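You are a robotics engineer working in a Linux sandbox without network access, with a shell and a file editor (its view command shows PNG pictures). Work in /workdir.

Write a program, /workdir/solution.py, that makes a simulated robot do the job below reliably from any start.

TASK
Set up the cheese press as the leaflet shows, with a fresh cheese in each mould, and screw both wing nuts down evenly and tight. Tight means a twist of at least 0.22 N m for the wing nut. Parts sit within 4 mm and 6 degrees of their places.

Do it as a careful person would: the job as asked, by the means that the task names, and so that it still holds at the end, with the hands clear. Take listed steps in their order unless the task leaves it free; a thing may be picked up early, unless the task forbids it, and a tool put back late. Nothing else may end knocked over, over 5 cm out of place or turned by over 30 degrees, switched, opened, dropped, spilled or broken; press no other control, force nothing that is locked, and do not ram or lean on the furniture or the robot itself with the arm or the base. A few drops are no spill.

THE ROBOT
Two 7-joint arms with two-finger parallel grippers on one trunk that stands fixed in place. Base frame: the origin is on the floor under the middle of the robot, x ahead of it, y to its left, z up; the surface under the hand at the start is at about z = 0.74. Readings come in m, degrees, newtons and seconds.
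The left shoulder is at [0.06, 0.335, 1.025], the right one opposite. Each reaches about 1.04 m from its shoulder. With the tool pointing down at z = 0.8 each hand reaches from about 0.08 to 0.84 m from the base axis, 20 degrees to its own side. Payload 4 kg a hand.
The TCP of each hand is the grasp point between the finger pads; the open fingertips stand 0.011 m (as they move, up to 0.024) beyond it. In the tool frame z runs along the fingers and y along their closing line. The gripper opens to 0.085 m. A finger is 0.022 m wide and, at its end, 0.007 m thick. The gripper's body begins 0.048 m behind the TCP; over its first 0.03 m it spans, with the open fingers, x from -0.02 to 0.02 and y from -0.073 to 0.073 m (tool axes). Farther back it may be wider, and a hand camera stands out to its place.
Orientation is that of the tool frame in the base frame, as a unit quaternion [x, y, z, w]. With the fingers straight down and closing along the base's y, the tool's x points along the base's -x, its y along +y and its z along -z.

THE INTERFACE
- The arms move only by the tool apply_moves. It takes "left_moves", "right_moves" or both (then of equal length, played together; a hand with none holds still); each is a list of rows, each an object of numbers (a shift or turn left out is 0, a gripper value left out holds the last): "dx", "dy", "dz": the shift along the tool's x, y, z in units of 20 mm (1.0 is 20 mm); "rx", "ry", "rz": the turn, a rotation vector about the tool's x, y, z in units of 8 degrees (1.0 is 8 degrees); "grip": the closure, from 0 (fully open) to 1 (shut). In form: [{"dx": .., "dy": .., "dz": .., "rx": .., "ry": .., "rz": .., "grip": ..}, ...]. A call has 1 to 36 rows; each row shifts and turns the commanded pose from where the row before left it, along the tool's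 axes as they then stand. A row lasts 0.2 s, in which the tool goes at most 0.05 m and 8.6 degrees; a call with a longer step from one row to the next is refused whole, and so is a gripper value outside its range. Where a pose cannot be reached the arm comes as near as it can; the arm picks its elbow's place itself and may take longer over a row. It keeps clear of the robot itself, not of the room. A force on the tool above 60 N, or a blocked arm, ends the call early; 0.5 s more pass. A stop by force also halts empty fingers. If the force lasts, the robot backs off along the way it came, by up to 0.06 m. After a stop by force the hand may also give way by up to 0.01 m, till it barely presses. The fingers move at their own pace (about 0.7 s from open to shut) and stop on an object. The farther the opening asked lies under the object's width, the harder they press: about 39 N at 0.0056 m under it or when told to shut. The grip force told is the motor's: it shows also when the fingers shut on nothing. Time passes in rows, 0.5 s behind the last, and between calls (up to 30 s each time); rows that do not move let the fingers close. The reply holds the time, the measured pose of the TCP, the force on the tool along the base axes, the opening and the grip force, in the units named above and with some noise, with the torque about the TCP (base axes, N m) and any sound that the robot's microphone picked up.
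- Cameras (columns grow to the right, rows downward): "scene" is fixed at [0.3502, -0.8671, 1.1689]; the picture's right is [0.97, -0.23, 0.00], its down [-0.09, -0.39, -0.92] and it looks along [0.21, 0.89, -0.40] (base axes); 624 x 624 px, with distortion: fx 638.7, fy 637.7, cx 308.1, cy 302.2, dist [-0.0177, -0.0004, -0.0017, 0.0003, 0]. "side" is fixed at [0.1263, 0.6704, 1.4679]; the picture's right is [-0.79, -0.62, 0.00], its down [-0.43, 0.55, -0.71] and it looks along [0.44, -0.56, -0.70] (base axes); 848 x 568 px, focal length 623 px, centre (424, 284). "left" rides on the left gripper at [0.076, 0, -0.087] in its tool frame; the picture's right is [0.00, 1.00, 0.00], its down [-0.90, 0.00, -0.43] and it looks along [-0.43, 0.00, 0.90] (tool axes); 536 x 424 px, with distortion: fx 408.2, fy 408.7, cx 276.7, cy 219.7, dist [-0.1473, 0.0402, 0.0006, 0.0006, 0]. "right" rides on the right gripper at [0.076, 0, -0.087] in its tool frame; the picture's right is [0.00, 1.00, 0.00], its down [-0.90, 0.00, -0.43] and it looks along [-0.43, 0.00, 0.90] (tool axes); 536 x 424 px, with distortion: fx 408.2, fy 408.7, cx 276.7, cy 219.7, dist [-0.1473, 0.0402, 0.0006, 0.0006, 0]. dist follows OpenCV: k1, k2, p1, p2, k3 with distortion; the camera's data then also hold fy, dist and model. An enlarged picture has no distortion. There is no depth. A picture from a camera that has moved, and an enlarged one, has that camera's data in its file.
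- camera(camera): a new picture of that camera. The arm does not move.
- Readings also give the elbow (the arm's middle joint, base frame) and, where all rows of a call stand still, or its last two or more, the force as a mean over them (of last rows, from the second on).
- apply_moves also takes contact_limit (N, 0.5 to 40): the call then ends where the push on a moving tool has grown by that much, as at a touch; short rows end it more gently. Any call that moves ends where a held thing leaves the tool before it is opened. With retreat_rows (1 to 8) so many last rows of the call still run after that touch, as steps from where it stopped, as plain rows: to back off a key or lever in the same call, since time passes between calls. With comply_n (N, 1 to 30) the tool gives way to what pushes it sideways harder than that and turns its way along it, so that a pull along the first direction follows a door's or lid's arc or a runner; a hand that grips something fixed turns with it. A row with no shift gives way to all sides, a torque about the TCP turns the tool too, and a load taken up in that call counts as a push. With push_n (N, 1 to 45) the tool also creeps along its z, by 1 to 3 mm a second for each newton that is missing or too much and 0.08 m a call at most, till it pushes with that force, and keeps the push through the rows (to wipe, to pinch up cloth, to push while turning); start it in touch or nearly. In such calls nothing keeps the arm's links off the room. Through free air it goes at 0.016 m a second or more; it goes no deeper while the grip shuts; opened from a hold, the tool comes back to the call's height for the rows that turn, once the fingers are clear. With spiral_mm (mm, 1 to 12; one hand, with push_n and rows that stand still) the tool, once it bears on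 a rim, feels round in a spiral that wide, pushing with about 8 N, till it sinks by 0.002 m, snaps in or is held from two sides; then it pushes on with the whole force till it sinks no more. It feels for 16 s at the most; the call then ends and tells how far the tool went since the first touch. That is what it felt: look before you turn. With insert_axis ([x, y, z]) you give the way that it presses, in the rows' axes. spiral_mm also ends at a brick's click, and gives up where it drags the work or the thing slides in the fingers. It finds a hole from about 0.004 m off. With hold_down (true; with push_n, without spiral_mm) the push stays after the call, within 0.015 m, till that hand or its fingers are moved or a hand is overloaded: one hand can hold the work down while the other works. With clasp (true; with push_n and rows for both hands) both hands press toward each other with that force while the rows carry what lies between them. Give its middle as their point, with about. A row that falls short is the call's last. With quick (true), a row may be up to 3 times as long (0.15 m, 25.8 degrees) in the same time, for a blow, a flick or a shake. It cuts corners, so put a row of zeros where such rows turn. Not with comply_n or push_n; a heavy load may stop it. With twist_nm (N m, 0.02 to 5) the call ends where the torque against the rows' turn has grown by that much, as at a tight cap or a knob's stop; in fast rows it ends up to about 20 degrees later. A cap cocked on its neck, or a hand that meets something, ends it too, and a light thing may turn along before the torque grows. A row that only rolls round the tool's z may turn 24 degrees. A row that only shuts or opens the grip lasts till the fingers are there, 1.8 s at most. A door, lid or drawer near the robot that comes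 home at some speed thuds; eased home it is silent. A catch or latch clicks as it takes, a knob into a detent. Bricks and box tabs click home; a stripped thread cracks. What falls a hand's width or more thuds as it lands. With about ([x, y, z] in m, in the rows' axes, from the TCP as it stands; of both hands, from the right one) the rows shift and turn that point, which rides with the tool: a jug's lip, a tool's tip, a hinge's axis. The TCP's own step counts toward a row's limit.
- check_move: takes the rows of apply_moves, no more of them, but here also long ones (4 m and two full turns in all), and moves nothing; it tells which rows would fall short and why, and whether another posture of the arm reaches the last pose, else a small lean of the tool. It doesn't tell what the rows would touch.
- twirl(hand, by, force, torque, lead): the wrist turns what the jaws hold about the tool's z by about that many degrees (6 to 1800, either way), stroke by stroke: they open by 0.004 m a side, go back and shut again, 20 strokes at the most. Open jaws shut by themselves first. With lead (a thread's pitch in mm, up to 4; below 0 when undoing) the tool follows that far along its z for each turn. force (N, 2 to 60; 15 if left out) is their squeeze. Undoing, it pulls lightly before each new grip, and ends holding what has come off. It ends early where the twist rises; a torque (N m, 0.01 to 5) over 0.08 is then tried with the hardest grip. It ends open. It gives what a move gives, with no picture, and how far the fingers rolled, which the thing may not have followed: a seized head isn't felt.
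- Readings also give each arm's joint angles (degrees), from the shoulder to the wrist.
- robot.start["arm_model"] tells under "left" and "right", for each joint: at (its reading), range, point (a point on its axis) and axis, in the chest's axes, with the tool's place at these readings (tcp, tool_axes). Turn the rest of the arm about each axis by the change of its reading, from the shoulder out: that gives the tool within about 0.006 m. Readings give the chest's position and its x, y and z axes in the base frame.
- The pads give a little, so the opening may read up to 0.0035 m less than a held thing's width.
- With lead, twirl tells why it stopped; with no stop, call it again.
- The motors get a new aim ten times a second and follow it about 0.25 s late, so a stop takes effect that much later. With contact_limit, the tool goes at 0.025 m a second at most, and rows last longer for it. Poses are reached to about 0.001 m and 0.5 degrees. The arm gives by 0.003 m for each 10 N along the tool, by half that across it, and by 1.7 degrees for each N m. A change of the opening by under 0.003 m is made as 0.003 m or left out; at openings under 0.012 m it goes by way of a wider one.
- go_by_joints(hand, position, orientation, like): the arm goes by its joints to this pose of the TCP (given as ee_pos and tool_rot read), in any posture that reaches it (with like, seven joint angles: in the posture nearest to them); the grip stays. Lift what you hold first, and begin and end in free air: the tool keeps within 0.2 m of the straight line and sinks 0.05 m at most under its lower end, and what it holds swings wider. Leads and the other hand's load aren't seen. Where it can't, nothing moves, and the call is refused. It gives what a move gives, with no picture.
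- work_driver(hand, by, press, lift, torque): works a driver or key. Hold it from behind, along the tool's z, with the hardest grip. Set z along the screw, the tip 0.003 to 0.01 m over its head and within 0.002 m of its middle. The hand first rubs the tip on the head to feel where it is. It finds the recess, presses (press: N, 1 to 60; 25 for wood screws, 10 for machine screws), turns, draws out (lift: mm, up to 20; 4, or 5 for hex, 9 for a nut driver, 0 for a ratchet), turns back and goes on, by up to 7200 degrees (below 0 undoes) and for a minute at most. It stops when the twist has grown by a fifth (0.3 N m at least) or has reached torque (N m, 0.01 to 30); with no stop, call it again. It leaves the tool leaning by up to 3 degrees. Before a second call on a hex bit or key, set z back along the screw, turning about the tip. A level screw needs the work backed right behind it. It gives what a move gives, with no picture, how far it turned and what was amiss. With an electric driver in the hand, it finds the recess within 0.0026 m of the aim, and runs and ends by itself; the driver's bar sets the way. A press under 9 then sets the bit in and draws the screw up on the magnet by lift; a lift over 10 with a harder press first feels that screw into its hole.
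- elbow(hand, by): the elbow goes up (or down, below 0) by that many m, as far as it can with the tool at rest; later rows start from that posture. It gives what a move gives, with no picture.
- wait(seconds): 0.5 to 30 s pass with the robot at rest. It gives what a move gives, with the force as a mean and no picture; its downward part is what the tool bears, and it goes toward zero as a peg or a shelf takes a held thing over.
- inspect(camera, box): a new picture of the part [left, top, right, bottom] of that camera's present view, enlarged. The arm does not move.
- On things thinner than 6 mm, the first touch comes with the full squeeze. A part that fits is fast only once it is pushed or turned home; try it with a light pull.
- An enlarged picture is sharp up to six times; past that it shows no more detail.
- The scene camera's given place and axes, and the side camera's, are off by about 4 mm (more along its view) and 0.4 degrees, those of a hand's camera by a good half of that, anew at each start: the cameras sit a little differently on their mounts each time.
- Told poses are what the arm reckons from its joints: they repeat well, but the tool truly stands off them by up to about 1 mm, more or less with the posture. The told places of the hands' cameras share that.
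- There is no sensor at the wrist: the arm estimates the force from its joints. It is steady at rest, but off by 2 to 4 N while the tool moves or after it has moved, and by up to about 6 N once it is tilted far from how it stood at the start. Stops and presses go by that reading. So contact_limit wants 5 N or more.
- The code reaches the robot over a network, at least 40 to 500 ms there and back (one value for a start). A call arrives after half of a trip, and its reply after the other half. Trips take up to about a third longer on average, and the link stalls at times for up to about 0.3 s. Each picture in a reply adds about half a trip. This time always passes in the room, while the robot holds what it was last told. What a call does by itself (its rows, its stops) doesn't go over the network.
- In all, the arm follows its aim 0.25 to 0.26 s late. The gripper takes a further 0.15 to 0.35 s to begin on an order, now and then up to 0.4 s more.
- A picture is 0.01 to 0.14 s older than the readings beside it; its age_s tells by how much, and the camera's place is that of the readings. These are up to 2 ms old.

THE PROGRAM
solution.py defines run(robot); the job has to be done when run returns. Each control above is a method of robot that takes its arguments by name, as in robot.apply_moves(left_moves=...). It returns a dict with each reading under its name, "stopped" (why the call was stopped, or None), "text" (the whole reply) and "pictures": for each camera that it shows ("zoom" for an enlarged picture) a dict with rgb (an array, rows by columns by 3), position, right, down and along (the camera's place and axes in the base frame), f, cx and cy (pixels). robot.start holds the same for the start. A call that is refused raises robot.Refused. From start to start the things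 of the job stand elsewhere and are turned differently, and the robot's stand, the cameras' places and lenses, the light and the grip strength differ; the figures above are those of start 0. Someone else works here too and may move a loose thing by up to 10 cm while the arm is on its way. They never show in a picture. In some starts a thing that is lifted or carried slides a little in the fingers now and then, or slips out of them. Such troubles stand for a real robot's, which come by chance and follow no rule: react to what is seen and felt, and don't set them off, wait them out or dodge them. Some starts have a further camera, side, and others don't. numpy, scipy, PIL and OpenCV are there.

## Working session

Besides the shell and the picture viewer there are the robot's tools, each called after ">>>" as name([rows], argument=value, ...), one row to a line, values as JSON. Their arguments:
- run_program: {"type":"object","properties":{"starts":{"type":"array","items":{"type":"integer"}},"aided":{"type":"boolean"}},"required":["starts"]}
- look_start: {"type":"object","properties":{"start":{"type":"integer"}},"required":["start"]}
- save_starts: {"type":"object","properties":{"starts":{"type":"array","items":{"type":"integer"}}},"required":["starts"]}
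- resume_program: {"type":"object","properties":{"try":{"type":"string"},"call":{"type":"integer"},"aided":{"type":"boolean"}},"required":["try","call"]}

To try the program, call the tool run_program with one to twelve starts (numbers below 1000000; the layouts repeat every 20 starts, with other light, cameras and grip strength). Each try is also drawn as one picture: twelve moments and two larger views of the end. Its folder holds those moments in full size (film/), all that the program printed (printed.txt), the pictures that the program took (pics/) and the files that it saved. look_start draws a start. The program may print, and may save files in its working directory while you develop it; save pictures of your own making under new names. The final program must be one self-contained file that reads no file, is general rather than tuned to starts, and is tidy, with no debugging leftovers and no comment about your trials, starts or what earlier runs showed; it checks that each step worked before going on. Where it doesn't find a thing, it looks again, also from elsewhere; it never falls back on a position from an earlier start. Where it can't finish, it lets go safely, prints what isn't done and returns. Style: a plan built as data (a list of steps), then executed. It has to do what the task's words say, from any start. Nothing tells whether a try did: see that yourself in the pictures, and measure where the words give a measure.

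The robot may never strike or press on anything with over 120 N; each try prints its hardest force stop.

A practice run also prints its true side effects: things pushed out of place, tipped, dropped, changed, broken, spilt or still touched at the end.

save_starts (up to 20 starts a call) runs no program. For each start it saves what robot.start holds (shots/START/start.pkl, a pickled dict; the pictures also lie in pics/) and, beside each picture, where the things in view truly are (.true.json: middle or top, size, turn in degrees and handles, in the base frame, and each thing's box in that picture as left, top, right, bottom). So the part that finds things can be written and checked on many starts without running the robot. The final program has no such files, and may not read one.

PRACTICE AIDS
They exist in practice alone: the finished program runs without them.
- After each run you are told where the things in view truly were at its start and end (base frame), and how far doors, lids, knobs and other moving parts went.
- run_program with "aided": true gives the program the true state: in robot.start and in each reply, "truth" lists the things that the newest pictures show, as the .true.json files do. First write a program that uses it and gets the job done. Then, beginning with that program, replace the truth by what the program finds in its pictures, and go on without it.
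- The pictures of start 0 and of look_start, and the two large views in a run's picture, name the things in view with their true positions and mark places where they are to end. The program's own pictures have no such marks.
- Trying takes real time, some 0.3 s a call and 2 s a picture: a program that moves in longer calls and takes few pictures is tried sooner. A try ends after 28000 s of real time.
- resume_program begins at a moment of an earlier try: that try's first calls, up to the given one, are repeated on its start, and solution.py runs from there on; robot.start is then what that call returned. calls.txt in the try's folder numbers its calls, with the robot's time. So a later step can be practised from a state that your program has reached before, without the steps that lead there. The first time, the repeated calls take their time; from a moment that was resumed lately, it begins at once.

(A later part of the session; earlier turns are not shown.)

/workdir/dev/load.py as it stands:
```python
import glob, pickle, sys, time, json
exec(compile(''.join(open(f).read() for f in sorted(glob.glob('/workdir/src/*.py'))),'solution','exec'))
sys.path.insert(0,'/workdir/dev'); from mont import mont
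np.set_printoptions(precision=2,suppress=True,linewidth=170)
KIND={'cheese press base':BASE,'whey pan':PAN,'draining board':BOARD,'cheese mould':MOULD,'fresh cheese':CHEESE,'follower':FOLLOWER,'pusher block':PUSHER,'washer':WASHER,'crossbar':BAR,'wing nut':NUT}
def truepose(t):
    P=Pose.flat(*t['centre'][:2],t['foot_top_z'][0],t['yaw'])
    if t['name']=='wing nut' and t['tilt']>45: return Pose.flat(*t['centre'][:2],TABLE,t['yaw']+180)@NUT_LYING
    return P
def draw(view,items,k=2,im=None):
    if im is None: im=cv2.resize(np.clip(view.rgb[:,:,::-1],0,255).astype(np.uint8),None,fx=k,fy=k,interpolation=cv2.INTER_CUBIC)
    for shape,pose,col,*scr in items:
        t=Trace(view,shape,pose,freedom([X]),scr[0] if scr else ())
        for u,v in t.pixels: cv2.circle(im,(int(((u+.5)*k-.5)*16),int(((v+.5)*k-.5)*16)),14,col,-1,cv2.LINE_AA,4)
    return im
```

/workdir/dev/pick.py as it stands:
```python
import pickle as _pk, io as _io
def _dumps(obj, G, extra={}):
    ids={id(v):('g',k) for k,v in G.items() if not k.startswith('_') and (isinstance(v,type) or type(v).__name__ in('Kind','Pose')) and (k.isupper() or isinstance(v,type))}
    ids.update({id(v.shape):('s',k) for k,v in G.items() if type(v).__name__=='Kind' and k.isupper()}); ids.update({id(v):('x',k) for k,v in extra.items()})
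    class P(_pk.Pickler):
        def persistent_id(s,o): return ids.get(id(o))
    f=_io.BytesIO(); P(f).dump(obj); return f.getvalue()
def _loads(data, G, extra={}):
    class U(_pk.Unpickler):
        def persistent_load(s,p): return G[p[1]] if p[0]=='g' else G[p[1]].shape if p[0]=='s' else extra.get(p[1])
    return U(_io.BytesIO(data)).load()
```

>>> run_program(starts=[100,101,102,103,104,105,106,107,108,109,110,111])

```text
start 100: the program ran to its end; ended at 1434 s after 597 calls; force stops 0; side effects: none; picture: runs/043_start100/film.png
truly, at the start (base frame, m): cheese press base middle [0.609, 0.029, 0.819], turned -89.0 degrees; whey pan middle [0.471, 0.118, 0.75], turned -93.0 degrees; draining board middle [0.448, -0.094, 0.758], turned -96.0 degrees; cheese mould middle [0.457, 0.278, 0.765], turned -74.0 degrees; fresh cheese middle [0.504, 0.411, 0.762], turned -9.0 degrees; follower middle [0.749, 0.202, 0.755], turned -89.0 degrees; pusher block middle [0.7, -0.249, 0.755], turned 70.0 degrees; washer middle [0.609, -0.222, 0.759], turned -88.0 degrees; cheese mould middle [0.598, 0.394, 0.765], turned -21.0 degrees; fresh cheese middle [0.583, 0.231, 0.762], turned -120.0 degrees; follower middle [0.429, 0.428, 0.755], turned 78.0 degrees; pusher block middle [0.534, -0.27, 0.755], turned -80.0 degrees; washer middle [0.611, -0.271, 0.759], turned -88.0 degrees; crossbar middle [0.751, -0.016, 0.75], turned 90.0 degrees; wing nut middle [0.715, -0.353, 0.749], turned 65.0 degrees; wing nut middle [0.536, -0.405, 0.749], turned 165.0 degrees
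truly, at the end (base frame, m): cheese press base middle [0.608, 0.028, 0.819], turned -89.0 degrees; whey pan middle [0.607, 0.028, 0.775], turned -89.0 degrees; draining board middle [0.607, 0.028, 0.787], turned -89.0 degrees; cheese mould middle [0.607, 0.074, 0.802], turned -117.0 degrees; fresh cheese middle [0.607, 0.073, 0.799], turned 9.0 degrees; follower middle [0.608, -0.016, 0.837], turned -146.0 degrees; pusher block middle [0.608, 0.076, 0.848], turned 87.0 degrees; washer middle [0.608, 0.143, 0.885], turned 4.0 degrees; cheese mould middle [0.608, -0.017, 0.802], turned -79.0 degrees; fresh cheese middle [0.608, -0.017, 0.799], turned -119.0 degrees; follower middle [0.608, 0.075, 0.837], turned 111.0 degrees; pusher block middle [0.608, -0.016, 0.848], turned -48.0 degrees; washer middle [0.61, -0.087, 0.885], turned -84.0 degrees; crossbar middle [0.609, 0.028, 0.873], turned 91.0 degrees; wing nut middle [0.61, -0.087, 0.898], turned 15.0 degrees; wing nut middle [0.607, 0.143, 0.899], turned -172.0 degrees
fit the draining board: the draining board is not where it was
fit the crossbar: the crossbar stays 8.6 mm above its place
fit the crossbar: the crossbar stays 8.8 mm above its place
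fit the crossbar: the crossbar stays 8.0 mm above its place
twist at the nuts: 0.23 N m, 0.30 N m
twist at the nuts: 0.59 N m, 0.54 N m
The press is set up and both wing nuts are tight.

start 101: the program ran to its end; ended at 1264 s after 547 calls; force stops 0; side effects: none; picture: runs/043_start101/film.png
truly, at the start (base frame, m): cheese press base middle [0.53, 0.068, 0.819], turned -88.0 degrees; whey pan middle [0.386, 0.237, 0.75], turned -89.0 degrees; draining board middle [0.36, -0.175, 0.758], turned 111.0 degrees; cheese mould middle [0.535, 0.297, 0.765], turned 172.0 degrees; fresh cheese middle [0.353, 0.468, 0.762], turned -154.0 degrees; follower middle [0.622, 0.306, 0.755], turned 160.0 degrees; pusher block middle [0.348, 0.058, 0.755], turned 130.0 degrees; washer middle [0.502, -0.131, 0.759], turned -80.0 degrees; cheese mould middle [0.668, 0.486, 0.765], turned -96.0 degrees; fresh cheese middle [0.444, 0.475, 0.762], turned -6.0 degrees; follower middle [0.488, 0.384, 0.755], turned -58.0 degrees; pusher block middle [0.648, -0.148, 0.755], turned 125.0 degrees; washer middle [0.511, -0.18, 0.759], turned -80.0 degrees; crossbar middle [0.74, -0.198, 0.75], turned 78.0 degrees; wing nut middle [0.566, -0.297, 0.749], turned 13.0 degrees; wing nut middle [0.486, -0.354, 0.749], turned -54.0 degrees
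truly, at the end (base frame, m): cheese press base middle [0.531, 0.068, 0.819], turned -87.0 degrees; whey pan middle [0.532, 0.067, 0.775], turned 93.0 degrees; draining board middle [0.532, 0.068, 0.787], turned 93.0 degrees; cheese mould middle [0.535, 0.022, 0.802], turned 115.0 degrees; fresh cheese middle [0.529, 0.113, 0.799], turned -154.0 degrees; follower middle [0.534, 0.022, 0.837], turned 117.0 degrees; pusher block middle [0.534, 0.022, 0.848], turned 131.0 degrees; washer middle [0.527, 0.182, 0.885], turned 0.0 degrees; cheese mould middle [0.53, 0.113, 0.802], turned -64.0 degrees; fresh cheese middle [0.536, 0.023, 0.799], turned -5.0 degrees; follower middle [0.53, 0.113, 0.837], turned -88.0 degrees; pusher block middle [0.531, 0.114, 0.848], turned 156.0 degrees; washer middle [0.537, -0.047, 0.885], turned -93.0 degrees; crossbar middle [0.532, 0.069, 0.873], turned -87.0 degrees; wing nut middle [0.537, -0.047, 0.899], turned 99.0 degrees; wing nut middle [0.526, 0.183, 0.899], turned 160.0 degrees
twist at the nuts: 0.26 N m, 0.25 N m
twist at the nuts: 0.62 N m, 0.56 N m
The press is set up and both wing nuts are tight.

start 102: the program ran to its end; ended at 1455 s after 568 calls; force stops 0; side effects: none; picture: runs/043_start102/film.png
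truly, at the start (base frame, m): cheese press base middle [0.474, -0.035, 0.819], turned -96.0 degrees; whey pan middle [0.299, 0.045, 0.75], turned -90.0 degrees; draining board middle [0.307, -0.166, 0.758], turned 89.0 degrees; cheese mould middle [0.311, 0.257, 0.765], turned -106.0 degrees; fresh cheese middle [0.393, 0.357, 0.762], turned 109.0 degrees; follower middle [0.489, 0.19, 0.755], turned 48.0 degrees; pusher block middle [0.474, -0.408, 0.755], turned -87.0 degrees; washer middle [0.527, -0.241, 0.759], turned -113.0 degrees; cheese mould middle [0.276, 0.362, 0.765], turned 90.0 degrees; fresh cheese middle [0.407, 0.279, 0.762], turned 85.0 degrees; follower middle [0.552, 0.284, 0.755], turned 106.0 degrees; pusher block middle [0.36, -0.302, 0.755], turned -19.0 degrees; washer middle [0.507, -0.287, 0.759], turned -113.0 degrees; crossbar middle [0.613, -0.092, 0.75], turned -95.0 degrees; wing nut middle [0.283, -0.335, 0.749], turned 80.0 degrees; wing nut middle [0.397, -0.415, 0.749], turned 42.0 degrees
truly, at the end (base frame, m): cheese press base middle [0.474, -0.035, 0.819], turned -96.0 degrees; whey pan middle [0.474, -0.036, 0.775], turned -96.0 degrees; draining board middle [0.474, -0.036, 0.787], turned 83.0 degrees; cheese mould middle [0.469, -0.081, 0.802], turned -160.0 degrees; fresh cheese middle [0.479, 0.011, 0.799], turned 103.0 degrees; follower middle [0.47, -0.08, 0.837], turned 12.0 degrees; pusher block middle [0.47, -0.081, 0.848], turned -34.0 degrees; washer middle [0.486, 0.079, 0.885], turned -90.0 degrees; cheese mould middle [0.478, 0.011, 0.802], turned 84.0 degrees; fresh cheese middle [0.469, -0.081, 0.799], turned 50.0 degrees; follower middle [0.479, 0.01, 0.837], turned 69.0 degrees; pusher block middle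 [0.48, 0.01, 0.848], turned -9.0 degrees; washer middle [0.463, -0.15, 0.885], turned -89.0 degrees; crossbar middle [0.474, -0.036, 0.873], turned -96.0 degrees; wing nut middle [0.462, -0.15, 0.899], turned 86.0 degrees; wing nut middle [0.486, 0.079, 0.899], turned 140.0 degrees
fit the whey pan: the whey pan is not where it was
fit the left pusher block: the pusher block slipped out of the fingers
twist at the nuts: 0.30 N m, 0.87 N m
twist at the nuts: 0.62 N m, 0.79 N m
The press is set up and both wing nuts are tight.

start 103: the program ran to its end; ended at 1407 s after 634 calls; force stops 0; side effects: none; picture: runs/043_start103/film.png
truly, at the start (base frame, m): cheese press base middle [0.645, 0.058, 0.819], turned -104.0 degrees; whey pan middle [0.466, 0.171, 0.75], turned -89.0 degrees; draining board middle [0.478, -0.038, 0.758], turned -92.0 degrees; cheese mould middle [0.473, 0.335, 0.765], turned 106.0 degrees; fresh cheese middle [0.566, 0.324, 0.762], turned 105.0 degrees; follower middle [0.707, 0.281, 0.755], turned 134.0 degrees; pusher block middle [0.498, -0.275, 0.755], turned 63.0 degrees; washer middle [0.58, -0.184, 0.759], turned -104.0 degrees; cheese mould middle [0.411, 0.478, 0.765], turned -75.0 degrees; fresh cheese middle [0.552, 0.467, 0.762], turned -109.0 degrees; follower middle [0.718, 0.431, 0.755], turned -52.0 degrees; pusher block middle [0.484, -0.176, 0.755], turned -62.0 degrees; washer middle [0.568, -0.233, 0.759], turned -104.0 degrees; crossbar middle [0.528, -0.377, 0.75], turned -9.0 degrees; wing nut middle [0.816, -0.134, 0.749], turned -77.0 degrees; wing nut middle [0.751, -0.188, 0.749], turned -75.0 degrees
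truly, at the end (base frame, m): cheese press base middle [0.646, 0.058, 0.819], turned -104.0 degrees; whey pan middle [0.645, 0.058, 0.775], turned -104.0 degrees; draining board middle [0.646, 0.058, 0.787], turned -104.0 degrees; cheese mould middle [0.635, 0.014, 0.802], turned 151.0 degrees; fresh cheese middle [0.634, 0.015, 0.799], turned 63.0 degrees; follower middle [0.636, 0.015, 0.837], turned 76.0 degrees; pusher block middle [0.659, 0.103, 0.848], turned 77.0 degrees; washer middle [0.675, 0.169, 0.885], turned -117.0 degrees; cheese mould middle [0.658, 0.102, 0.802], turned -59.0 degrees; fresh cheese middle [0.658, 0.103, 0.799], turned -121.0 degrees; follower middle [0.658, 0.103, 0.837], turned -80.0 degrees; pusher block middle [0.637, 0.014, 0.848], turned -45.0 degrees; washer middle [0.618, -0.054, 0.885], turned -81.0 degrees; crossbar middle [0.646, 0.057, 0.873], turned -104.0 degrees; wing nut middle [0.617, -0.054, 0.898], turned -162.0 degrees; wing nut middle [0.674, 0.169, 0.899], turned 1.0 degrees
fit the draining board: the draining board stays 4.4 mm above its place
fit the draining board: the draining board stays 4.9 mm above its place
fit the draining board: the draining board stays 4.4 mm above its place
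fit the right cheese: the cheese is not where it was
fit the right follower: the follower stays 3.8 mm above its place
fit the right follower: the follower stays 3.3 mm above its place
fit the right follower: the follower stays 4.3 mm above its place
fit the right follower: the follower stays 5.0 mm above its place
twist at the nuts: 0.21 N m, 0.23 N m
twist at the nuts: 1.07 N m, 0.60 N m
The press is set up and both wing nuts are tight.

start 104: the program ran to its end; ended at 1393 s after 563 calls; force stops 0; side effects: none; picture: runs/043_start104/film.png
truly, at the start (base frame, m): cheese press base middle [0.554, 0.148, 0.819], turned -91.0 degrees; whey pan middle [0.368, 0.219, 0.75], turned -94.0 degrees; draining board middle [0.353, 0.02, 0.758], turned -92.0 degrees; cheese mould middle [0.339, 0.42, 0.765], turned 32.0 degrees; fresh cheese middle [0.646, 0.488, 0.762], turned 122.0 degrees; follower middle [0.648, 0.384, 0.755], turned 67.0 degrees; pusher block middle [0.344, -0.165, 0.755], turned -163.0 degrees; washer middle [0.505, -0.076, 0.759], turned -75.0 degrees; cheese mould middle [0.47, 0.488, 0.765], turned 74.0 degrees; fresh cheese middle [0.557, 0.524, 0.762], turned 154.0 degrees; follower middle [0.456, 0.376, 0.755], turned -20.0 degrees; pusher block middle [0.509, -0.233, 0.755], turned -22.0 degrees; washer middle [0.518, -0.125, 0.759], turned -75.0 degrees; crossbar middle [0.625, -0.226, 0.75], turned -104.0 degrees; wing nut middle [0.42, -0.13, 0.749], turned -26.0 degrees; wing nut middle [0.364, -0.288, 0.749], turned -90.0 degrees
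truly, at the end (base frame, m): cheese press base middle [0.552, 0.148, 0.819], turned -90.0 degrees; whey pan middle [0.553, 0.149, 0.776], turned -91.0 degrees; draining board middle [0.553, 0.149, 0.787], turned -91.0 degrees; cheese mould middle [0.553, 0.195, 0.803], turned -43.0 degrees; fresh cheese middle [0.552, 0.104, 0.799], turned 79.0 degrees; follower middle [0.553, 0.195, 0.837], turned 23.0 degrees; pusher block middle [0.553, 0.195, 0.848], turned -119.0 degrees; washer middle [0.554, 0.263, 0.886], turned -38.0 degrees; cheese mould middle [0.551, 0.103, 0.802], turned 133.0 degrees; fresh cheese middle [0.553, 0.195, 0.8], turned -176.0 degrees; follower middle [0.552, 0.104, 0.837], turned -64.0 degrees; pusher block middle [0.553, 0.103, 0.848], turned 8.0 degrees; washer middle [0.553, 0.033, 0.885], turned -83.0 degrees; crossbar middle [0.553, 0.148, 0.873], turned 90.0 degrees; wing nut middle [0.552, 0.033, 0.899], turned -105.0 degrees; wing nut middle [0.553, 0.263, 0.899], turned 81.0 degrees
twist at the nuts: 0.30 N m, 0.34 N m
twist at the nuts: 0.52 N m, 0.83 N m
The press is set up and both wing nuts are tight.

start 105: the program ran to its end; ended at 196 s after 72 calls; force stops 0; side effects: none; picture: runs/043_start105/film.png
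truly, at the start (base frame, m): cheese press base middle [0.558, -0.029, 0.819], turned -92.0 degrees; whey pan middle [0.388, 0.141, 0.75], turned -89.0 degrees; draining board middle [0.383, -0.117, 0.758], turned -75.0 degrees; cheese mould middle [0.548, 0.17, 0.765], turned 96.0 degrees; fresh cheese middle [0.64, 0.201, 0.762], turned 85.0 degrees; follower middle [0.433, 0.381, 0.755], turned -46.0 degrees; pusher block middle [0.398, -0.399, 0.755], turned -44.0 degrees; washer middle [0.409, -0.257, 0.759], turned -105.0 degrees; cheese mould middle [0.348, 0.289, 0.765], turned -84.0 degrees; fresh cheese middle [0.506, 0.279, 0.762], turned 66.0 degrees; follower middle [0.594, 0.352, 0.755], turned 125.0 degrees; pusher block middle [0.513, -0.327, 0.755], turned 165.0 degrees; washer middle [0.396, -0.305, 0.759], turned -105.0 degrees; crossbar middle [0.653, -0.361, 0.75], turned 56.0 degrees; wing nut middle [0.316, -0.293, 0.749], turned -77.0 degrees; wing nut middle [0.359, -0.489, 0.749], turned 79.0 degrees
truly, at the end (base frame, m): cheese press base middle [0.558, -0.029, 0.819], turned -92.0 degrees; whey pan middle [0.388, 0.141, 0.75], turned -89.0 degrees; draining board middle [0.383, -0.117, 0.758], turned -75.0 degrees; cheese mould middle [0.548, 0.17, 0.765], turned 96.0 degrees; fresh cheese middle [0.64, 0.201, 0.762], turned 85.0 degrees; follower middle [0.433, 0.381, 0.755], turned -46.0 degrees; pusher block middle [0.398, -0.399, 0.755], turned -44.0 degrees; washer middle [0.409, -0.257, 0.759], turned -105.0 degrees; cheese mould middle [0.348, 0.289, 0.765], turned -84.0 degrees; fresh cheese middle [0.506, 0.279, 0.762], turned 66.0 degrees; follower middle [0.594, 0.352, 0.755], turned 125.0 degrees; pusher block middle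 [0.513, -0.327, 0.755], turned 165.0 degrees; washer middle [0.396, -0.305, 0.759], turned -105.0 degrees; crossbar middle [0.653, -0.361, 0.75], turned 56.0 degrees; wing nut middle [0.316, -0.293, 0.749], turned -77.0 degrees; wing nut middle [0.359, -0.489, 0.749], turned 79.0 degrees
Giving up: nowhere to be seen: follower. Not done: find the parts; fit the whey pan; fit the draining board; fit the right mould; fit the left mould; fit the right cheese; fit the left cheese; fit the right follower; fit the left follower; fit the right pusher block; fit the left pusher block; fit the crossbar; fit the right washer; fit the left washer; fit the right wing nut; fit the left wing nut; run the right wing nut down; run the left wing nut down; draw both nuts snug; tighten both nuts; take the hands away

start 106: the program ran to its end; ended at 1481 s after 572 calls; force stops 0; side effects: none; picture: runs/043_start106/film.png
truly, at the start (base frame, m): cheese press base middle [0.549, 0.104, 0.819], turned -81.0 degrees; whey pan middle [0.354, 0.25, 0.75], turned 94.0 degrees; draining board middle [0.349, 0.012, 0.758], turned 91.0 degrees; cheese mould middle [0.443, 0.431, 0.765], turned 3.0 degrees; fresh cheese middle [0.498, 0.315, 0.762], turned -146.0 degrees; follower middle [0.614, 0.414, 0.755], turned -77.0 degrees; pusher block middle [0.318, -0.143, 0.755], turned 92.0 degrees; washer middle [0.508, -0.136, 0.759], turned -87.0 degrees; cheese mould middle [0.339, 0.499, 0.765], turned -50.0 degrees; fresh cheese middle [0.435, 0.529, 0.762], turned 45.0 degrees; follower middle [0.535, 0.442, 0.755], turned -106.0 degrees; pusher block middle [0.328, -0.307, 0.755], turned -36.0 degrees; washer middle [0.511, -0.186, 0.759], turned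 -87.0 degrees; crossbar middle [0.607, -0.223, 0.75], turned 91.0 degrees; wing nut middle [0.389, -0.202, 0.749], turned 33.0 degrees; wing nut middle [0.464, -0.267, 0.749], turned 152.0 degrees
truly, at the end (base frame, m): cheese press base middle [0.55, 0.104, 0.819], turned -81.0 degrees; whey pan middle [0.551, 0.102, 0.775], turned 99.0 degrees; draining board middle [0.551, 0.103, 0.787], turned 99.0 degrees; cheese mould middle [0.558, 0.058, 0.802], turned -64.0 degrees; fresh cheese middle [0.559, 0.058, 0.799], turned 179.0 degrees; follower middle [0.546, 0.148, 0.837], turned -113.0 degrees; pusher block middle [0.559, 0.059, 0.848], turned 117.0 degrees; washer middle [0.533, 0.218, 0.885], turned -62.0 degrees; cheese mould middle [0.545, 0.148, 0.802], turned -8.0 degrees; fresh cheese middle [0.543, 0.148, 0.799], turned 69.0 degrees; follower middle [0.558, 0.059, 0.837], turned -157.0 degrees; pusher block middle [0.546, 0.148, 0.848], turned -103.0 degrees; washer middle [0.569, -0.01, 0.885], turned -74.0 degrees; crossbar middle [0.551, 0.104, 0.873], turned -81.0 degrees; wing nut middle [0.532, 0.217, 0.899], turned 157.0 degrees; wing nut middle [0.568, -0.01, 0.899], turned -100.0 degrees
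fit the whey pan: the whey pan stays 3.9 mm above its place
fit the crossbar: the crossbar stays 5.1 mm above its place
twist at the nuts: 0.35 N m, 0.24 N m
twist at the nuts: 0.50 N m, 0.56 N m
The press is set up and both wing nuts are tight.

start 107: the program ran to its end; ended at 1422 s after 606 calls; force stops 0; side effects: none; picture: runs/043_start107/film.png
truly, at the start (base frame, m): cheese press base middle [0.694, 0.082, 0.819], turned -86.0 degrees; whey pan middle [0.512, 0.159, 0.75], turned -98.0 degrees; draining board middle [0.499, -0.07, 0.758], turned -80.0 degrees; cheese mould middle [0.439, 0.324, 0.765], turned -93.0 degrees; fresh cheese middle [0.596, 0.322, 0.762], turned -123.0 degrees; follower middle [0.469, 0.421, 0.755], turned 160.0 degrees; pusher block middle [0.493, -0.244, 0.755], turned 177.0 degrees; washer middle [0.595, -0.14, 0.759], turned -90.0 degrees; cheese mould middle [0.476, 0.517, 0.765], turned -149.0 degrees; fresh cheese middle [0.691, 0.311, 0.762], turned -113.0 degrees; follower middle [0.583, 0.428, 0.755], turned 128.0 degrees; pusher block middle [0.66, -0.121, 0.755], turned 10.0 degrees; washer middle [0.595, -0.19, 0.759], turned -90.0 degrees; crossbar middle [0.8, -0.247, 0.75], turned -69.0 degrees; wing nut middle [0.628, -0.341, 0.749], turned -37.0 degrees; wing nut middle [0.603, -0.266, 0.749], turned -164.0 degrees
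truly, at the end (base frame, m): cheese press base middle [0.692, 0.081, 0.819], turned -87.0 degrees; whey pan middle [0.693, 0.08, 0.775], turned -88.0 degrees; draining board middle [0.692, 0.08, 0.787], turned -88.0 degrees; cheese mould middle [0.695, 0.035, 0.802], turned -61.0 degrees; fresh cheese middle [0.696, 0.036, 0.799], turned 159.0 degrees; follower middle [0.695, 0.034, 0.837], turned 86.0 degrees; pusher block middle [0.695, 0.035, 0.848], turned -151.0 degrees; washer middle [0.688, 0.196, 0.885], turned -80.0 degrees; cheese mould middle [0.691, 0.126, 0.802], turned -164.0 degrees; fresh cheese middle [0.691, 0.127, 0.799], turned -143.0 degrees; follower middle [0.691, 0.126, 0.837], turned 97.0 degrees; pusher block middle [0.691, 0.126, 0.848], turned 24.0 degrees; washer middle [0.698, -0.034, 0.885], turned -101.0 degrees; crossbar middle [0.693, 0.082, 0.873], turned 93.0 degrees; wing nut middle [0.687, 0.196, 0.899], turned -125.0 degrees; wing nut middle [0.697, -0.034, 0.898], turned -142.0 degrees
fit the left pusher block: the pusher block is not where it was
twist at the nuts: 0.42 N m, 0.76 N m
twist at the nuts: 0.65 N m, 0.65 N m
The press is set up and both wing nuts are tight.

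start 108: the program ran to its end; ended at 1435 s after 615 calls; force stops 0; side effects: none; picture: runs/043_start108/film.png
truly, at the start (base frame, m): cheese press base middle [0.566, -0.047, 0.819], turned -91.0 degrees; whey pan middle [0.389, 0.075, 0.75], turned -88.0 degrees; draining board middle [0.417, -0.142, 0.758], turned -97.0 degrees; cheese mould middle [0.471, 0.374, 0.765], turned 168.0 degrees; fresh cheese middle [0.571, 0.375, 0.762], turned 151.0 degrees; follower middle [0.699, 0.075, 0.755], turned -3.0 degrees; pusher block middle [0.463, -0.321, 0.755], turned 146.0 degrees; washer middle [0.581, -0.259, 0.759], turned -103.0 degrees; cheese mould middle [0.376, 0.347, 0.765], turned -1.0 degrees; fresh cheese middle [0.471, 0.273, 0.762], turned -169.0 degrees; follower middle [0.59, 0.227, 0.755], turned 84.0 degrees; pusher block middle [0.745, -0.363, 0.755], turned -29.0 degrees; washer middle [0.57, -0.307, 0.759], turned -103.0 degrees; crossbar middle [0.695, -0.139, 0.75], turned 81.0 degrees; wing nut middle [0.373, -0.282, 0.749], turned 42.0 degrees; wing nut middle [0.376, -0.446, 0.749], turned 14.0 degrees
truly, at the end (base frame, m): cheese press base middle [0.567, -0.05, 0.819], turned -93.0 degrees; whey pan middle [0.568, -0.051, 0.775], turned -93.0 degrees; draining board middle [0.567, -0.051, 0.787], turned -93.0 degrees; cheese mould middle [0.57, -0.005, 0.802], turned -162.0 degrees; fresh cheese middle [0.568, -0.004, 0.799], turned 160.0 degrees; follower middle [0.57, -0.006, 0.837], turned -20.0 degrees; pusher block middle [0.566, -0.097, 0.848], turned -173.0 degrees; washer middle [0.573, 0.065, 0.885], turned -6.0 degrees; cheese mould middle [0.565, -0.096, 0.802], turned 25.0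 degrees; fresh cheese middle [0.565, -0.095, 0.799], turned 158.0 degrees; follower middle [0.566, -0.096, 0.837], turned 52.0 degrees; pusher block middle [0.57, -0.006, 0.848], turned -2.0 degrees; washer middle [0.562, -0.165, 0.885], turned -101.0 degrees; crossbar middle [0.568, -0.051, 0.873], turned 87.0 degrees; wing nut middle [0.561, -0.165, 0.899], turned 61.0 degrees; wing nut middle [0.573, 0.064, 0.899], turned -11.0 degrees
fit the left follower: the follower stays 3.0 mm above its place
fit the left follower: the follower stays 4.8 mm above its place
fit the left follower: the follower stays 3.4 mm above its place
fit the left follower: the follower stays 4.3 mm above its place
fit the right wing nut: the right arm fell 8 mm short
twist at the nuts: 0.52 N m, 0.26 N m
twist at the nuts: 0.53 N m, 0.80 N m
The press is set up and both wing nuts are tight.

start 109: the program ran to its end; ended at 1328 s after 581 calls; force stops 0; side effects: none; picture: runs/043_start109/film.png
truly, at the start (base frame, m): cheese press base middle [0.514, -0.035, 0.819], turned 97.0 degrees; whey pan middle [0.354, 0.06, 0.75], turned -95.0 degrees; draining board middle [0.32, -0.14, 0.758], turned -90.0 degrees; cheese mould middle [0.331, 0.201, 0.765], turned -91.0 degrees; fresh cheese middle [0.289, 0.327, 0.762], turned -38.0 degrees; follower middle [0.53, 0.202, 0.755], turned 145.0 degrees; pusher block middle [0.327, -0.277, 0.755], turned 177.0 degrees; washer middle [0.448, -0.242, 0.759], turned -78.0 degrees; cheese mould middle [0.415, 0.393, 0.765], turned -136.0 degrees; fresh cheese middle [0.422, 0.26, 0.762], turned 16.0 degrees; follower middle [0.509, 0.312, 0.755], turned 104.0 degrees; pusher block middle [0.528, -0.375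, 0.755], turned -124.0 degrees; washer middle [0.459, -0.29, 0.759], turned -78.0 degrees; crossbar middle [0.649, -0.404, 0.75], turned 92.0 degrees; wing nut middle [0.269, -0.352, 0.749], turned 173.0 degrees; wing nut middle [0.36, -0.492, 0.749], turned 147.0 degrees
truly, at the end (base frame, m): cheese press base middle [0.513, -0.035, 0.819], turned 97.0 degrees; whey pan middle [0.514, -0.035, 0.775], turned -82.0 degrees; draining board middle [0.513, -0.036, 0.787], turned -82.0 degrees; cheese mould middle [0.519, -0.08, 0.802], turned -80.0 degrees; fresh cheese middle [0.509, 0.01, 0.799], turned -104.0 degrees; follower middle [0.518, -0.08, 0.837], turned 123.0 degrees; pusher block middle [0.507, 0.009, 0.848], turned -159.0 degrees; washer middle [0.498, 0.079, 0.885], turned -12.0 degrees; cheese mould middle [0.508, 0.01, 0.802], turned -97.0 degrees; fresh cheese middle [0.519, -0.08, 0.799], turned -5.0 degrees; follower middle [0.507, 0.009, 0.837], turned 68.0 degrees; pusher block middle [0.518, -0.08, 0.848], turned -72.0 degrees; washer middle [0.526, -0.149, 0.885], turned -45.0 degrees; crossbar middle [0.513, -0.035, 0.873], turned -83.0 degrees; wing nut middle [0.499, 0.079, 0.899], turned 47.0 degrees; wing nut middle [0.527, -0.149, 0.899], turned 10.0 degrees
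fit the right mould: the mould is not where it was
twist at the nuts: 0.25 N m, 0.39 N m
twist at the nuts: 0.60 N m, 0.65 N m
The press is set up and both wing nuts are tight.

start 110: the program ran to its end; ended at 1251 s after 555 calls; force stops 0; side effects: none; picture: runs/043_start110/film.png
truly, at the start (base frame, m): cheese press base middle [0.461, 0.017, 0.819], turned -92.0 degrees; whey pan middle [0.297, 0.094, 0.75], turned -86.0 degrees; draining board middle [0.306, -0.156, 0.758], turned -91.0 degrees; cheese mould middle [0.291, 0.25, 0.765], turned -169.0 degrees; fresh cheese middle [0.589, 0.157, 0.762], turned -4.0 degrees; follower middle [0.545, 0.302, 0.755], turned -87.0 degrees; pusher block middle [0.376, -0.396, 0.755], turned -174.0 degrees; washer middle [0.433, -0.182, 0.759], turned -92.0 degrees; cheese mould middle [0.385, 0.27, 0.765], turned -97.0 degrees; fresh cheese middle [0.317, 0.442, 0.762], turned -127.0 degrees; follower middle [0.406, 0.427, 0.755], turned 21.0 degrees; pusher block middle [0.283, -0.33, 0.755], turned 173.0 degrees; washer middle [0.431, -0.232, 0.759], turned -92.0 degrees; crossbar middle [0.597, -0.159, 0.75], turned -99.0 degrees; wing nut middle [0.395, -0.328, 0.749], turned -120.0 degrees; wing nut middle [0.512, -0.203, 0.749], turned 11.0 degrees
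truly, at the end (base frame, m): cheese press base middle [0.461, 0.017, 0.819], turned -92.0 degrees; whey pan middle [0.461, 0.016, 0.775], turned -92.0 degrees; draining board middle [0.461, 0.016, 0.787], turned -93.0 degrees; cheese mould middle [0.464, 0.062, 0.802], turned 143.0 degrees; fresh cheese middle [0.459, -0.029, 0.799], turned -36.0 degrees; follower middle [0.46, -0.028, 0.837], turned -134.0 degrees; pusher block middle [0.46, -0.028, 0.848], turned -117.0 degrees; washer middle [0.466, 0.131, 0.885], turned -52.0 degrees; cheese mould middle [0.459, -0.029, 0.802], turned -142.0 degrees; fresh cheese middle [0.465, 0.06, 0.799], turned -157.0 degrees; follower middle [0.465, 0.063, 0.837], turned 35.0 degrees; pusher block middle [0.465, 0.063, 0.848], turned -145.0 degrees; washer middle [0.458, -0.097, 0.885], turned -85.0 degrees; crossbar middle [0.463, 0.017, 0.873], turned -92.0 degrees; wing nut middle [0.465, 0.132, 0.899], turned -33.0 degrees; wing nut middle [0.457, -0.098, 0.899], turned -88.0 degrees
twist at the nuts: 0.51 N m, 0.31 N m
twist at the nuts: 0.65 N m, 0.67 N m
The press is set up and both wing nuts are tight.

start 111: the program ran to its end; ended at 1630 s after 591 calls; force stops 0; side effects: none; picture: runs/043_start111/film.png
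truly, at the start (base frame, m): cheese press base middle [0.505, 0.063, 0.819], turned -89.0 degrees; whey pan middle [0.365, 0.159, 0.75], turned -90.0 degrees; draining board middle [0.37, -0.04, 0.758], turned -90.0 degrees; cheese mould middle [0.38, 0.329, 0.765], turned 79.0 degrees; fresh cheese middle [0.464, 0.28, 0.762], turned -160.0 degrees; follower middle [0.617, 0.263, 0.755], turned -171.0 degrees; pusher block middle [0.291, -0.075, 0.755], turned 1.0 degrees; washer middle [0.491, -0.185, 0.759], turned -99.0 degrees; cheese mould middle [0.375, 0.463, 0.765], turned 19.0 degrees; fresh cheese middle [0.497, 0.361, 0.762], turned 101.0 degrees; follower middle [0.594, 0.428, 0.755], turned -6.0 degrees; pusher block middle [0.336, -0.187, 0.755], turned 100.0 degrees; washer middle [0.483, -0.235, 0.759], turned -99.0 degrees; crossbar middle [0.762, -0.141, 0.75], turned 2.0 degrees; wing nut middle [0.537, -0.317, 0.749], turned -11.0 degrees; wing nut middle [0.416, -0.3, 0.749], turned 1.0 degrees
truly, at the end (base frame, m): cheese press base middle [0.506, 0.063, 0.819], turned -89.0 degrees; whey pan middle [0.507, 0.062, 0.775], turned -90.0 degrees; draining board middle [0.506, 0.061, 0.787], turned -90.0 degrees; cheese mould middle [0.507, 0.015, 0.802], turned 138.0 degrees; fresh cheese middle [0.507, 0.015, 0.799], turned 168.0 degrees; follower middle [0.507, 0.016, 0.837], turned 144.0 degrees; pusher block middle [0.508, 0.017, 0.848], turned 1.0 degrees; washer middle [0.505, 0.178, 0.885], turned -49.0 degrees; cheese mould middle [0.505, 0.107, 0.802], turned 48.0 degrees; fresh cheese middle [0.505, 0.106, 0.799], turned 71.0 degrees; follower middle [0.506, 0.107, 0.837], turned -36.0 degrees; pusher block middle [0.506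, 0.108, 0.848], turned 131.0 degrees; washer middle [0.508, -0.052, 0.885], turned -84.0 degrees; crossbar middle [0.507, 0.064, 0.873], turned 91.0 degrees; wing nut middle [0.504, 0.178, 0.899], turned 153.0 degrees; wing nut middle [0.507, -0.052, 0.899], turned 97.0 degrees
fit the crossbar: the crossbar slipped out of the fingers
twist at the nuts: 0.37 N m, 0.78 N m
twist at the nuts: 0.56 N m, 0.50 N m
The press is set up and both wing nuts are tight.
```

```bash
cd /workdir; cut -c1-400 runs/043_start105/log.txt; ls runs/043_start105/pics | head -50; cat dev/fits.py; cat dev/mont.py
```

```text
3 3s    #0 calibrate pads q 0.90 seen 0.60 doubt 0.31 dist 116 moved (0.6 0.9 -5.0) (0.0 0.0 0.0) 
5 5s    #1 calibrate pads q 0.86 seen 0.99 doubt 0.22 dist 116 moved (0.8 0.9 -5.1) (0.0 0.0 0.0) 
8 9s    #2 calibrate pads q 0.95 seen 0.61 doubt 0.31 dist 115 moved (3.1 -0.1 -2.5) (0.0 0.0 0.0) 
10 11s    #3 calibrate pads q 0.95 seen 0.91 doubt 0.23 dist 115 moved (3.2 -0.1 -2.8) (0.0 0.0 0.0) 
28 55s  stock base:) leafle:) crossb:) whey p:) draini:) mould:) cheese:) follow:) pusher:) washer:) wing n:) mould:) cheese:) follow:NONE pusher:) washer:) wing n:)
46 122s  stock follow:NONE
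71 190s  stock follow:NONE
000_left.json
000_left.png
000_right.json
000_right.png
000_scene.json
000_scene.png
000_side.json
000_side.png
003_zoom.json
003_zoom.png
006_zoom.json
006_zoom.png
009_zoom.json
009_zoom.png
012_zoom.json
012_zoom.png
017_left.json
017_left.png
019_left.json
019_left.png
022_left.json
022_left.png
024_left.json
024_left.png
028_right.json
028_right.png
031_right.json
031_right.png
033_right.json
033_right.png
036_right.json
036_right.png
040_left.json
040_left.png
043_left.json
043_left.png
045_left.json
045_left.png
048_left.json
048_left.png
052_right.json
052_right.png
054_right.json
054_right.png
057_right.json
057_right.png
059_right.json
059_right.png
063_left.json
063_left.png
exec(open('/workdir/dev/load.py').read()); exec(open('/workdir/dev/pick.py').read())
from PIL import Image
def fits(run):
    f=open(f'/workdir/runs/{run}/fits.pkl','rb'); out=[]
    files=[x for x in sorted(glob.glob(f'/workdir/runs/{run}/pics/*.png'),key=lambda x:int(x.split('/')[-1].split('_')[0])) if '/000_' not in x]
    metas=[json.load(open(x[:-4]+'.json')) for x in files]
    while True:
        try: d=_loads(pickle.load(f),globals())
        except EOFError: break
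        d['n']=d['pic'][0]; d['run']=run; d['file']=next((x for x,j in zip(files,metas) if list(j['position'])==list(d['pic'][2]['position']) and j['age_s']==d['pic'][2]['age_s'] and list(j['along'])==list(d['pic'][2]['along'])),None)
        k=[k for k in list(KIND.values())+[ROD_END] if k.shape is d['shape']]; d['kind']=k[0] if k else None; out.append(d)
    return out
def viewof(d):
    pic=dict(d['pic'][2],rgb=np.array(Image.open(d['file']).convert('RGB')))
    return View(pic,d['camera'],d['vscreens'])
def crop(d,items,half=60,k=6,at=None,both=True):
    v=viewof(d); c=v.project(d['fit'].pose(d['shape'].bounds.mean(0)) if at is None else at).astype(int).clip(half,v.size-half)
    raw=np.array(Image.open(d['file']).convert('RGB'))[:,:,::-1]; raw=cv2.resize(raw,None,fx=k,fy=k,interpolation=cv2.INTER_CUBIC)
    im=draw(v,items,k,raw.copy()); s=np.s_[(c[1]-half)*k:(c[1]+half)*k,(c[0]-half)*k:(c[0]+half)*k]
    return [raw[s],im[s]] if both else [im[s]]
import sys, cv2, numpy as np
def mont(files, out, cols, w):
    ims=[]
    for f in files:
        im=cv2.imread(f) if isinstance(f,str) else f
        if im is None: im=np.zeros((100,100,3),np.uint8)
        h=int(im.shape[0]*w/im.shape[1]); im=cv2.resize(im,(w,h),interpolation=cv2.INTER_AREA if w<im.shape[1] else cv2.INTER_CUBIC)
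        if isinstance(f,str): cv2.putText(im,'/'.join(f.split('/')[-3:]).replace('/pics',''),(3,12),0,0.4,(0,255,255),1)
        ims.append(im)
    H=max(i.shape[0] for i in ims)
    ims=[np.pad(i,((0,H-i.shape[0]),(0,0),(0,0))) for i in ims]
    while len(ims)%cols: ims.append(np.zeros_like(ims[0]))
    cv2.imwrite(out,np.vstack([np.hstack(ims[i:i+cols]) for i in range(0,len(ims),cols)]))
if __name__=='__main__':
    mont(sys.argv[4:],sys.argv[1],int(sys.argv[2]),int(sys.argv[3]))
```

```bash
cd /workdir; p=runs/043_start105/pics; python dev/mont.py /tmp/m.png 3 536 $p/017_left.png $p/019_left.png $p/022_left.png $p/024_left.png $p/028_right.png $p/000_side.png; cat dev/t6.py; cat dev/survey.py | head -30; ls shots | tr '\n' ' '
```

```text
exec(open('dev/vis.py').read())
NAME={v.name:k for k,v in KIND.items()}; R={}; ims=[]
for s in map(int,sys.argv[1:]):
    views,truth=survey_views(s)
    C=Chart(views,(0.18,-0.62),(1.0,0.62)); known=[]
    for kind,rest,n in ((BASE,UPRIGHT,1),(LEAFLET,UPRIGHT,1),(BAR,UPRIGHT,1),(PAN,UPRIGHT,1),(BOARD,UPRIGHT,1),(MOULD,UPRIGHT,2),(CHEESE,UPRIGHT,2),(FOLLOWER,UPRIGHT,2),(PUSHER,UPRIGHT,2),(WASHER,ON_POST,2),(NUT,NUT_LYING,2)):
        c=C.search(kind,rest,n+3); T=[truepose(t) for t in truth if t['name']==NAME.get(kind.name)]; good=[];bad=[]
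        if kind is REST: T=[Pose(np.mean([t['centre'] for t in truth if t['name']=='washer'],0)*(1,1,0)+Z*.74)]
        for i,(sc,P) in enumerate(c):
            F=fit(views,kind.shape,P,on_table(kind,rest,.006,6))
            d=min([norm(F.pose.p-q.p)*1000 for q in T],default=0 if i==0 else 20)
            if d<8: good.append((sc,F.quality,d))
            elif d>40 or n==1 or 1: bad.append((sc,F.quality,d))
            if kind is LEAFLET and i==0: ims.append(draw(views[1],[(kind.shape,F.pose,(0,255,0))],1)); ims.append(draw(views[5],[(kind.shape,F.pose,(0,255,0))],1))
        g=min(good,key=lambda a:a[0]*a[1]) if len(good)>=n else (0,0,0); b=max(bad,key=lambda a:a[0]*a[1]); far=max([a for a in bad if a[2]>(45 if n==2 else 150)],key=lambda a:a[0]*a[1],default=(0,0,0))
        R.setdefault(kind.name,[]).append('%d:%.2f/%.2f/%.2f'%(s,np.sqrt(g[0]*g[1]),np.sqrt(b[0]*b[1]),np.sqrt(far[0]*far[1])))
for k,v in R.items(): print('%-14s'%k,*v)
mont(ims,'/tmp/a%s.png'%sys.argv[1],4,480)
exec(open('/workdir/dev/fits.py').read())
def survey(run):
    st=sorted(glob.glob(f'/workdir/runs/{run}/state_*.pkl'),key=lambda f:int(f.split('_')[-1][:-4]))[0]; n=int(st.split('_')[-1][:-4])
    _,job=_loads(open(st,'rb').read(),globals())
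    files=[x for x in sorted(glob.glob(f'/workdir/runs/{run}/pics/*.png'),key=lambda x:int(x.split('/')[-1].split('_')[0])) if '/000_' not in x and ('left' in x or 'right' in x)]
    views=[]
    for x in files:
        j=json.load(open(x[:-4]+'.json'))
        if abs(j['position'][2]-1.19)<.03 and j['along'][2]<-.97 and len(views)<8:
            h=job.hands['right' in x.split('/')[-1]]; p=dict(j,rgb=np.array(Image.open(x).convert('RGB'))); tool=camera_pose(p)@h.told_mount.inverse()
            views.append(View(p,tool@h.mount,[(finger_shape(FULL_OPENING),tool)]))
    return job,views
if __name__=='__main__':
  for run in sys.argv[1:]:
    job,views=survey(run); chart=Chart(views,CORNER,FAR_CORNER); T=[t.pose.p for t in job.room.loose(NUT)]; out=[]
    for colour in (Colour((0.1, 0.06, 0.95), (0.6, 0.2, 0.55),[(-18, 0, 15), (-14, 0, 9), (0, 0, 6), (14, 0, 9), (18, 0, 15)]),
                   Colour((-0.2, 0.12, 1.12), (0.75, 0.2, 0.55),[(-18, 0, 15), (-14, 0, 9), (-7, 0, 8), (7,0,8), (14, 0, 9), (18, 0, 15)])):
        NUT.colours=[colour]; out.append(' '.join('%.2f%s'%(s,'*' if min(norm(p.p-t) for t in T)<.01 else '') for s,p in chart.search(NUT,NUT_LYING,4)))
    print(run,len(views),*out,sep=' | ',flush=True)
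0 1 10 11 12 13 14 15 16 17 18 19 2 3 4 5 6 7 8 9 
```

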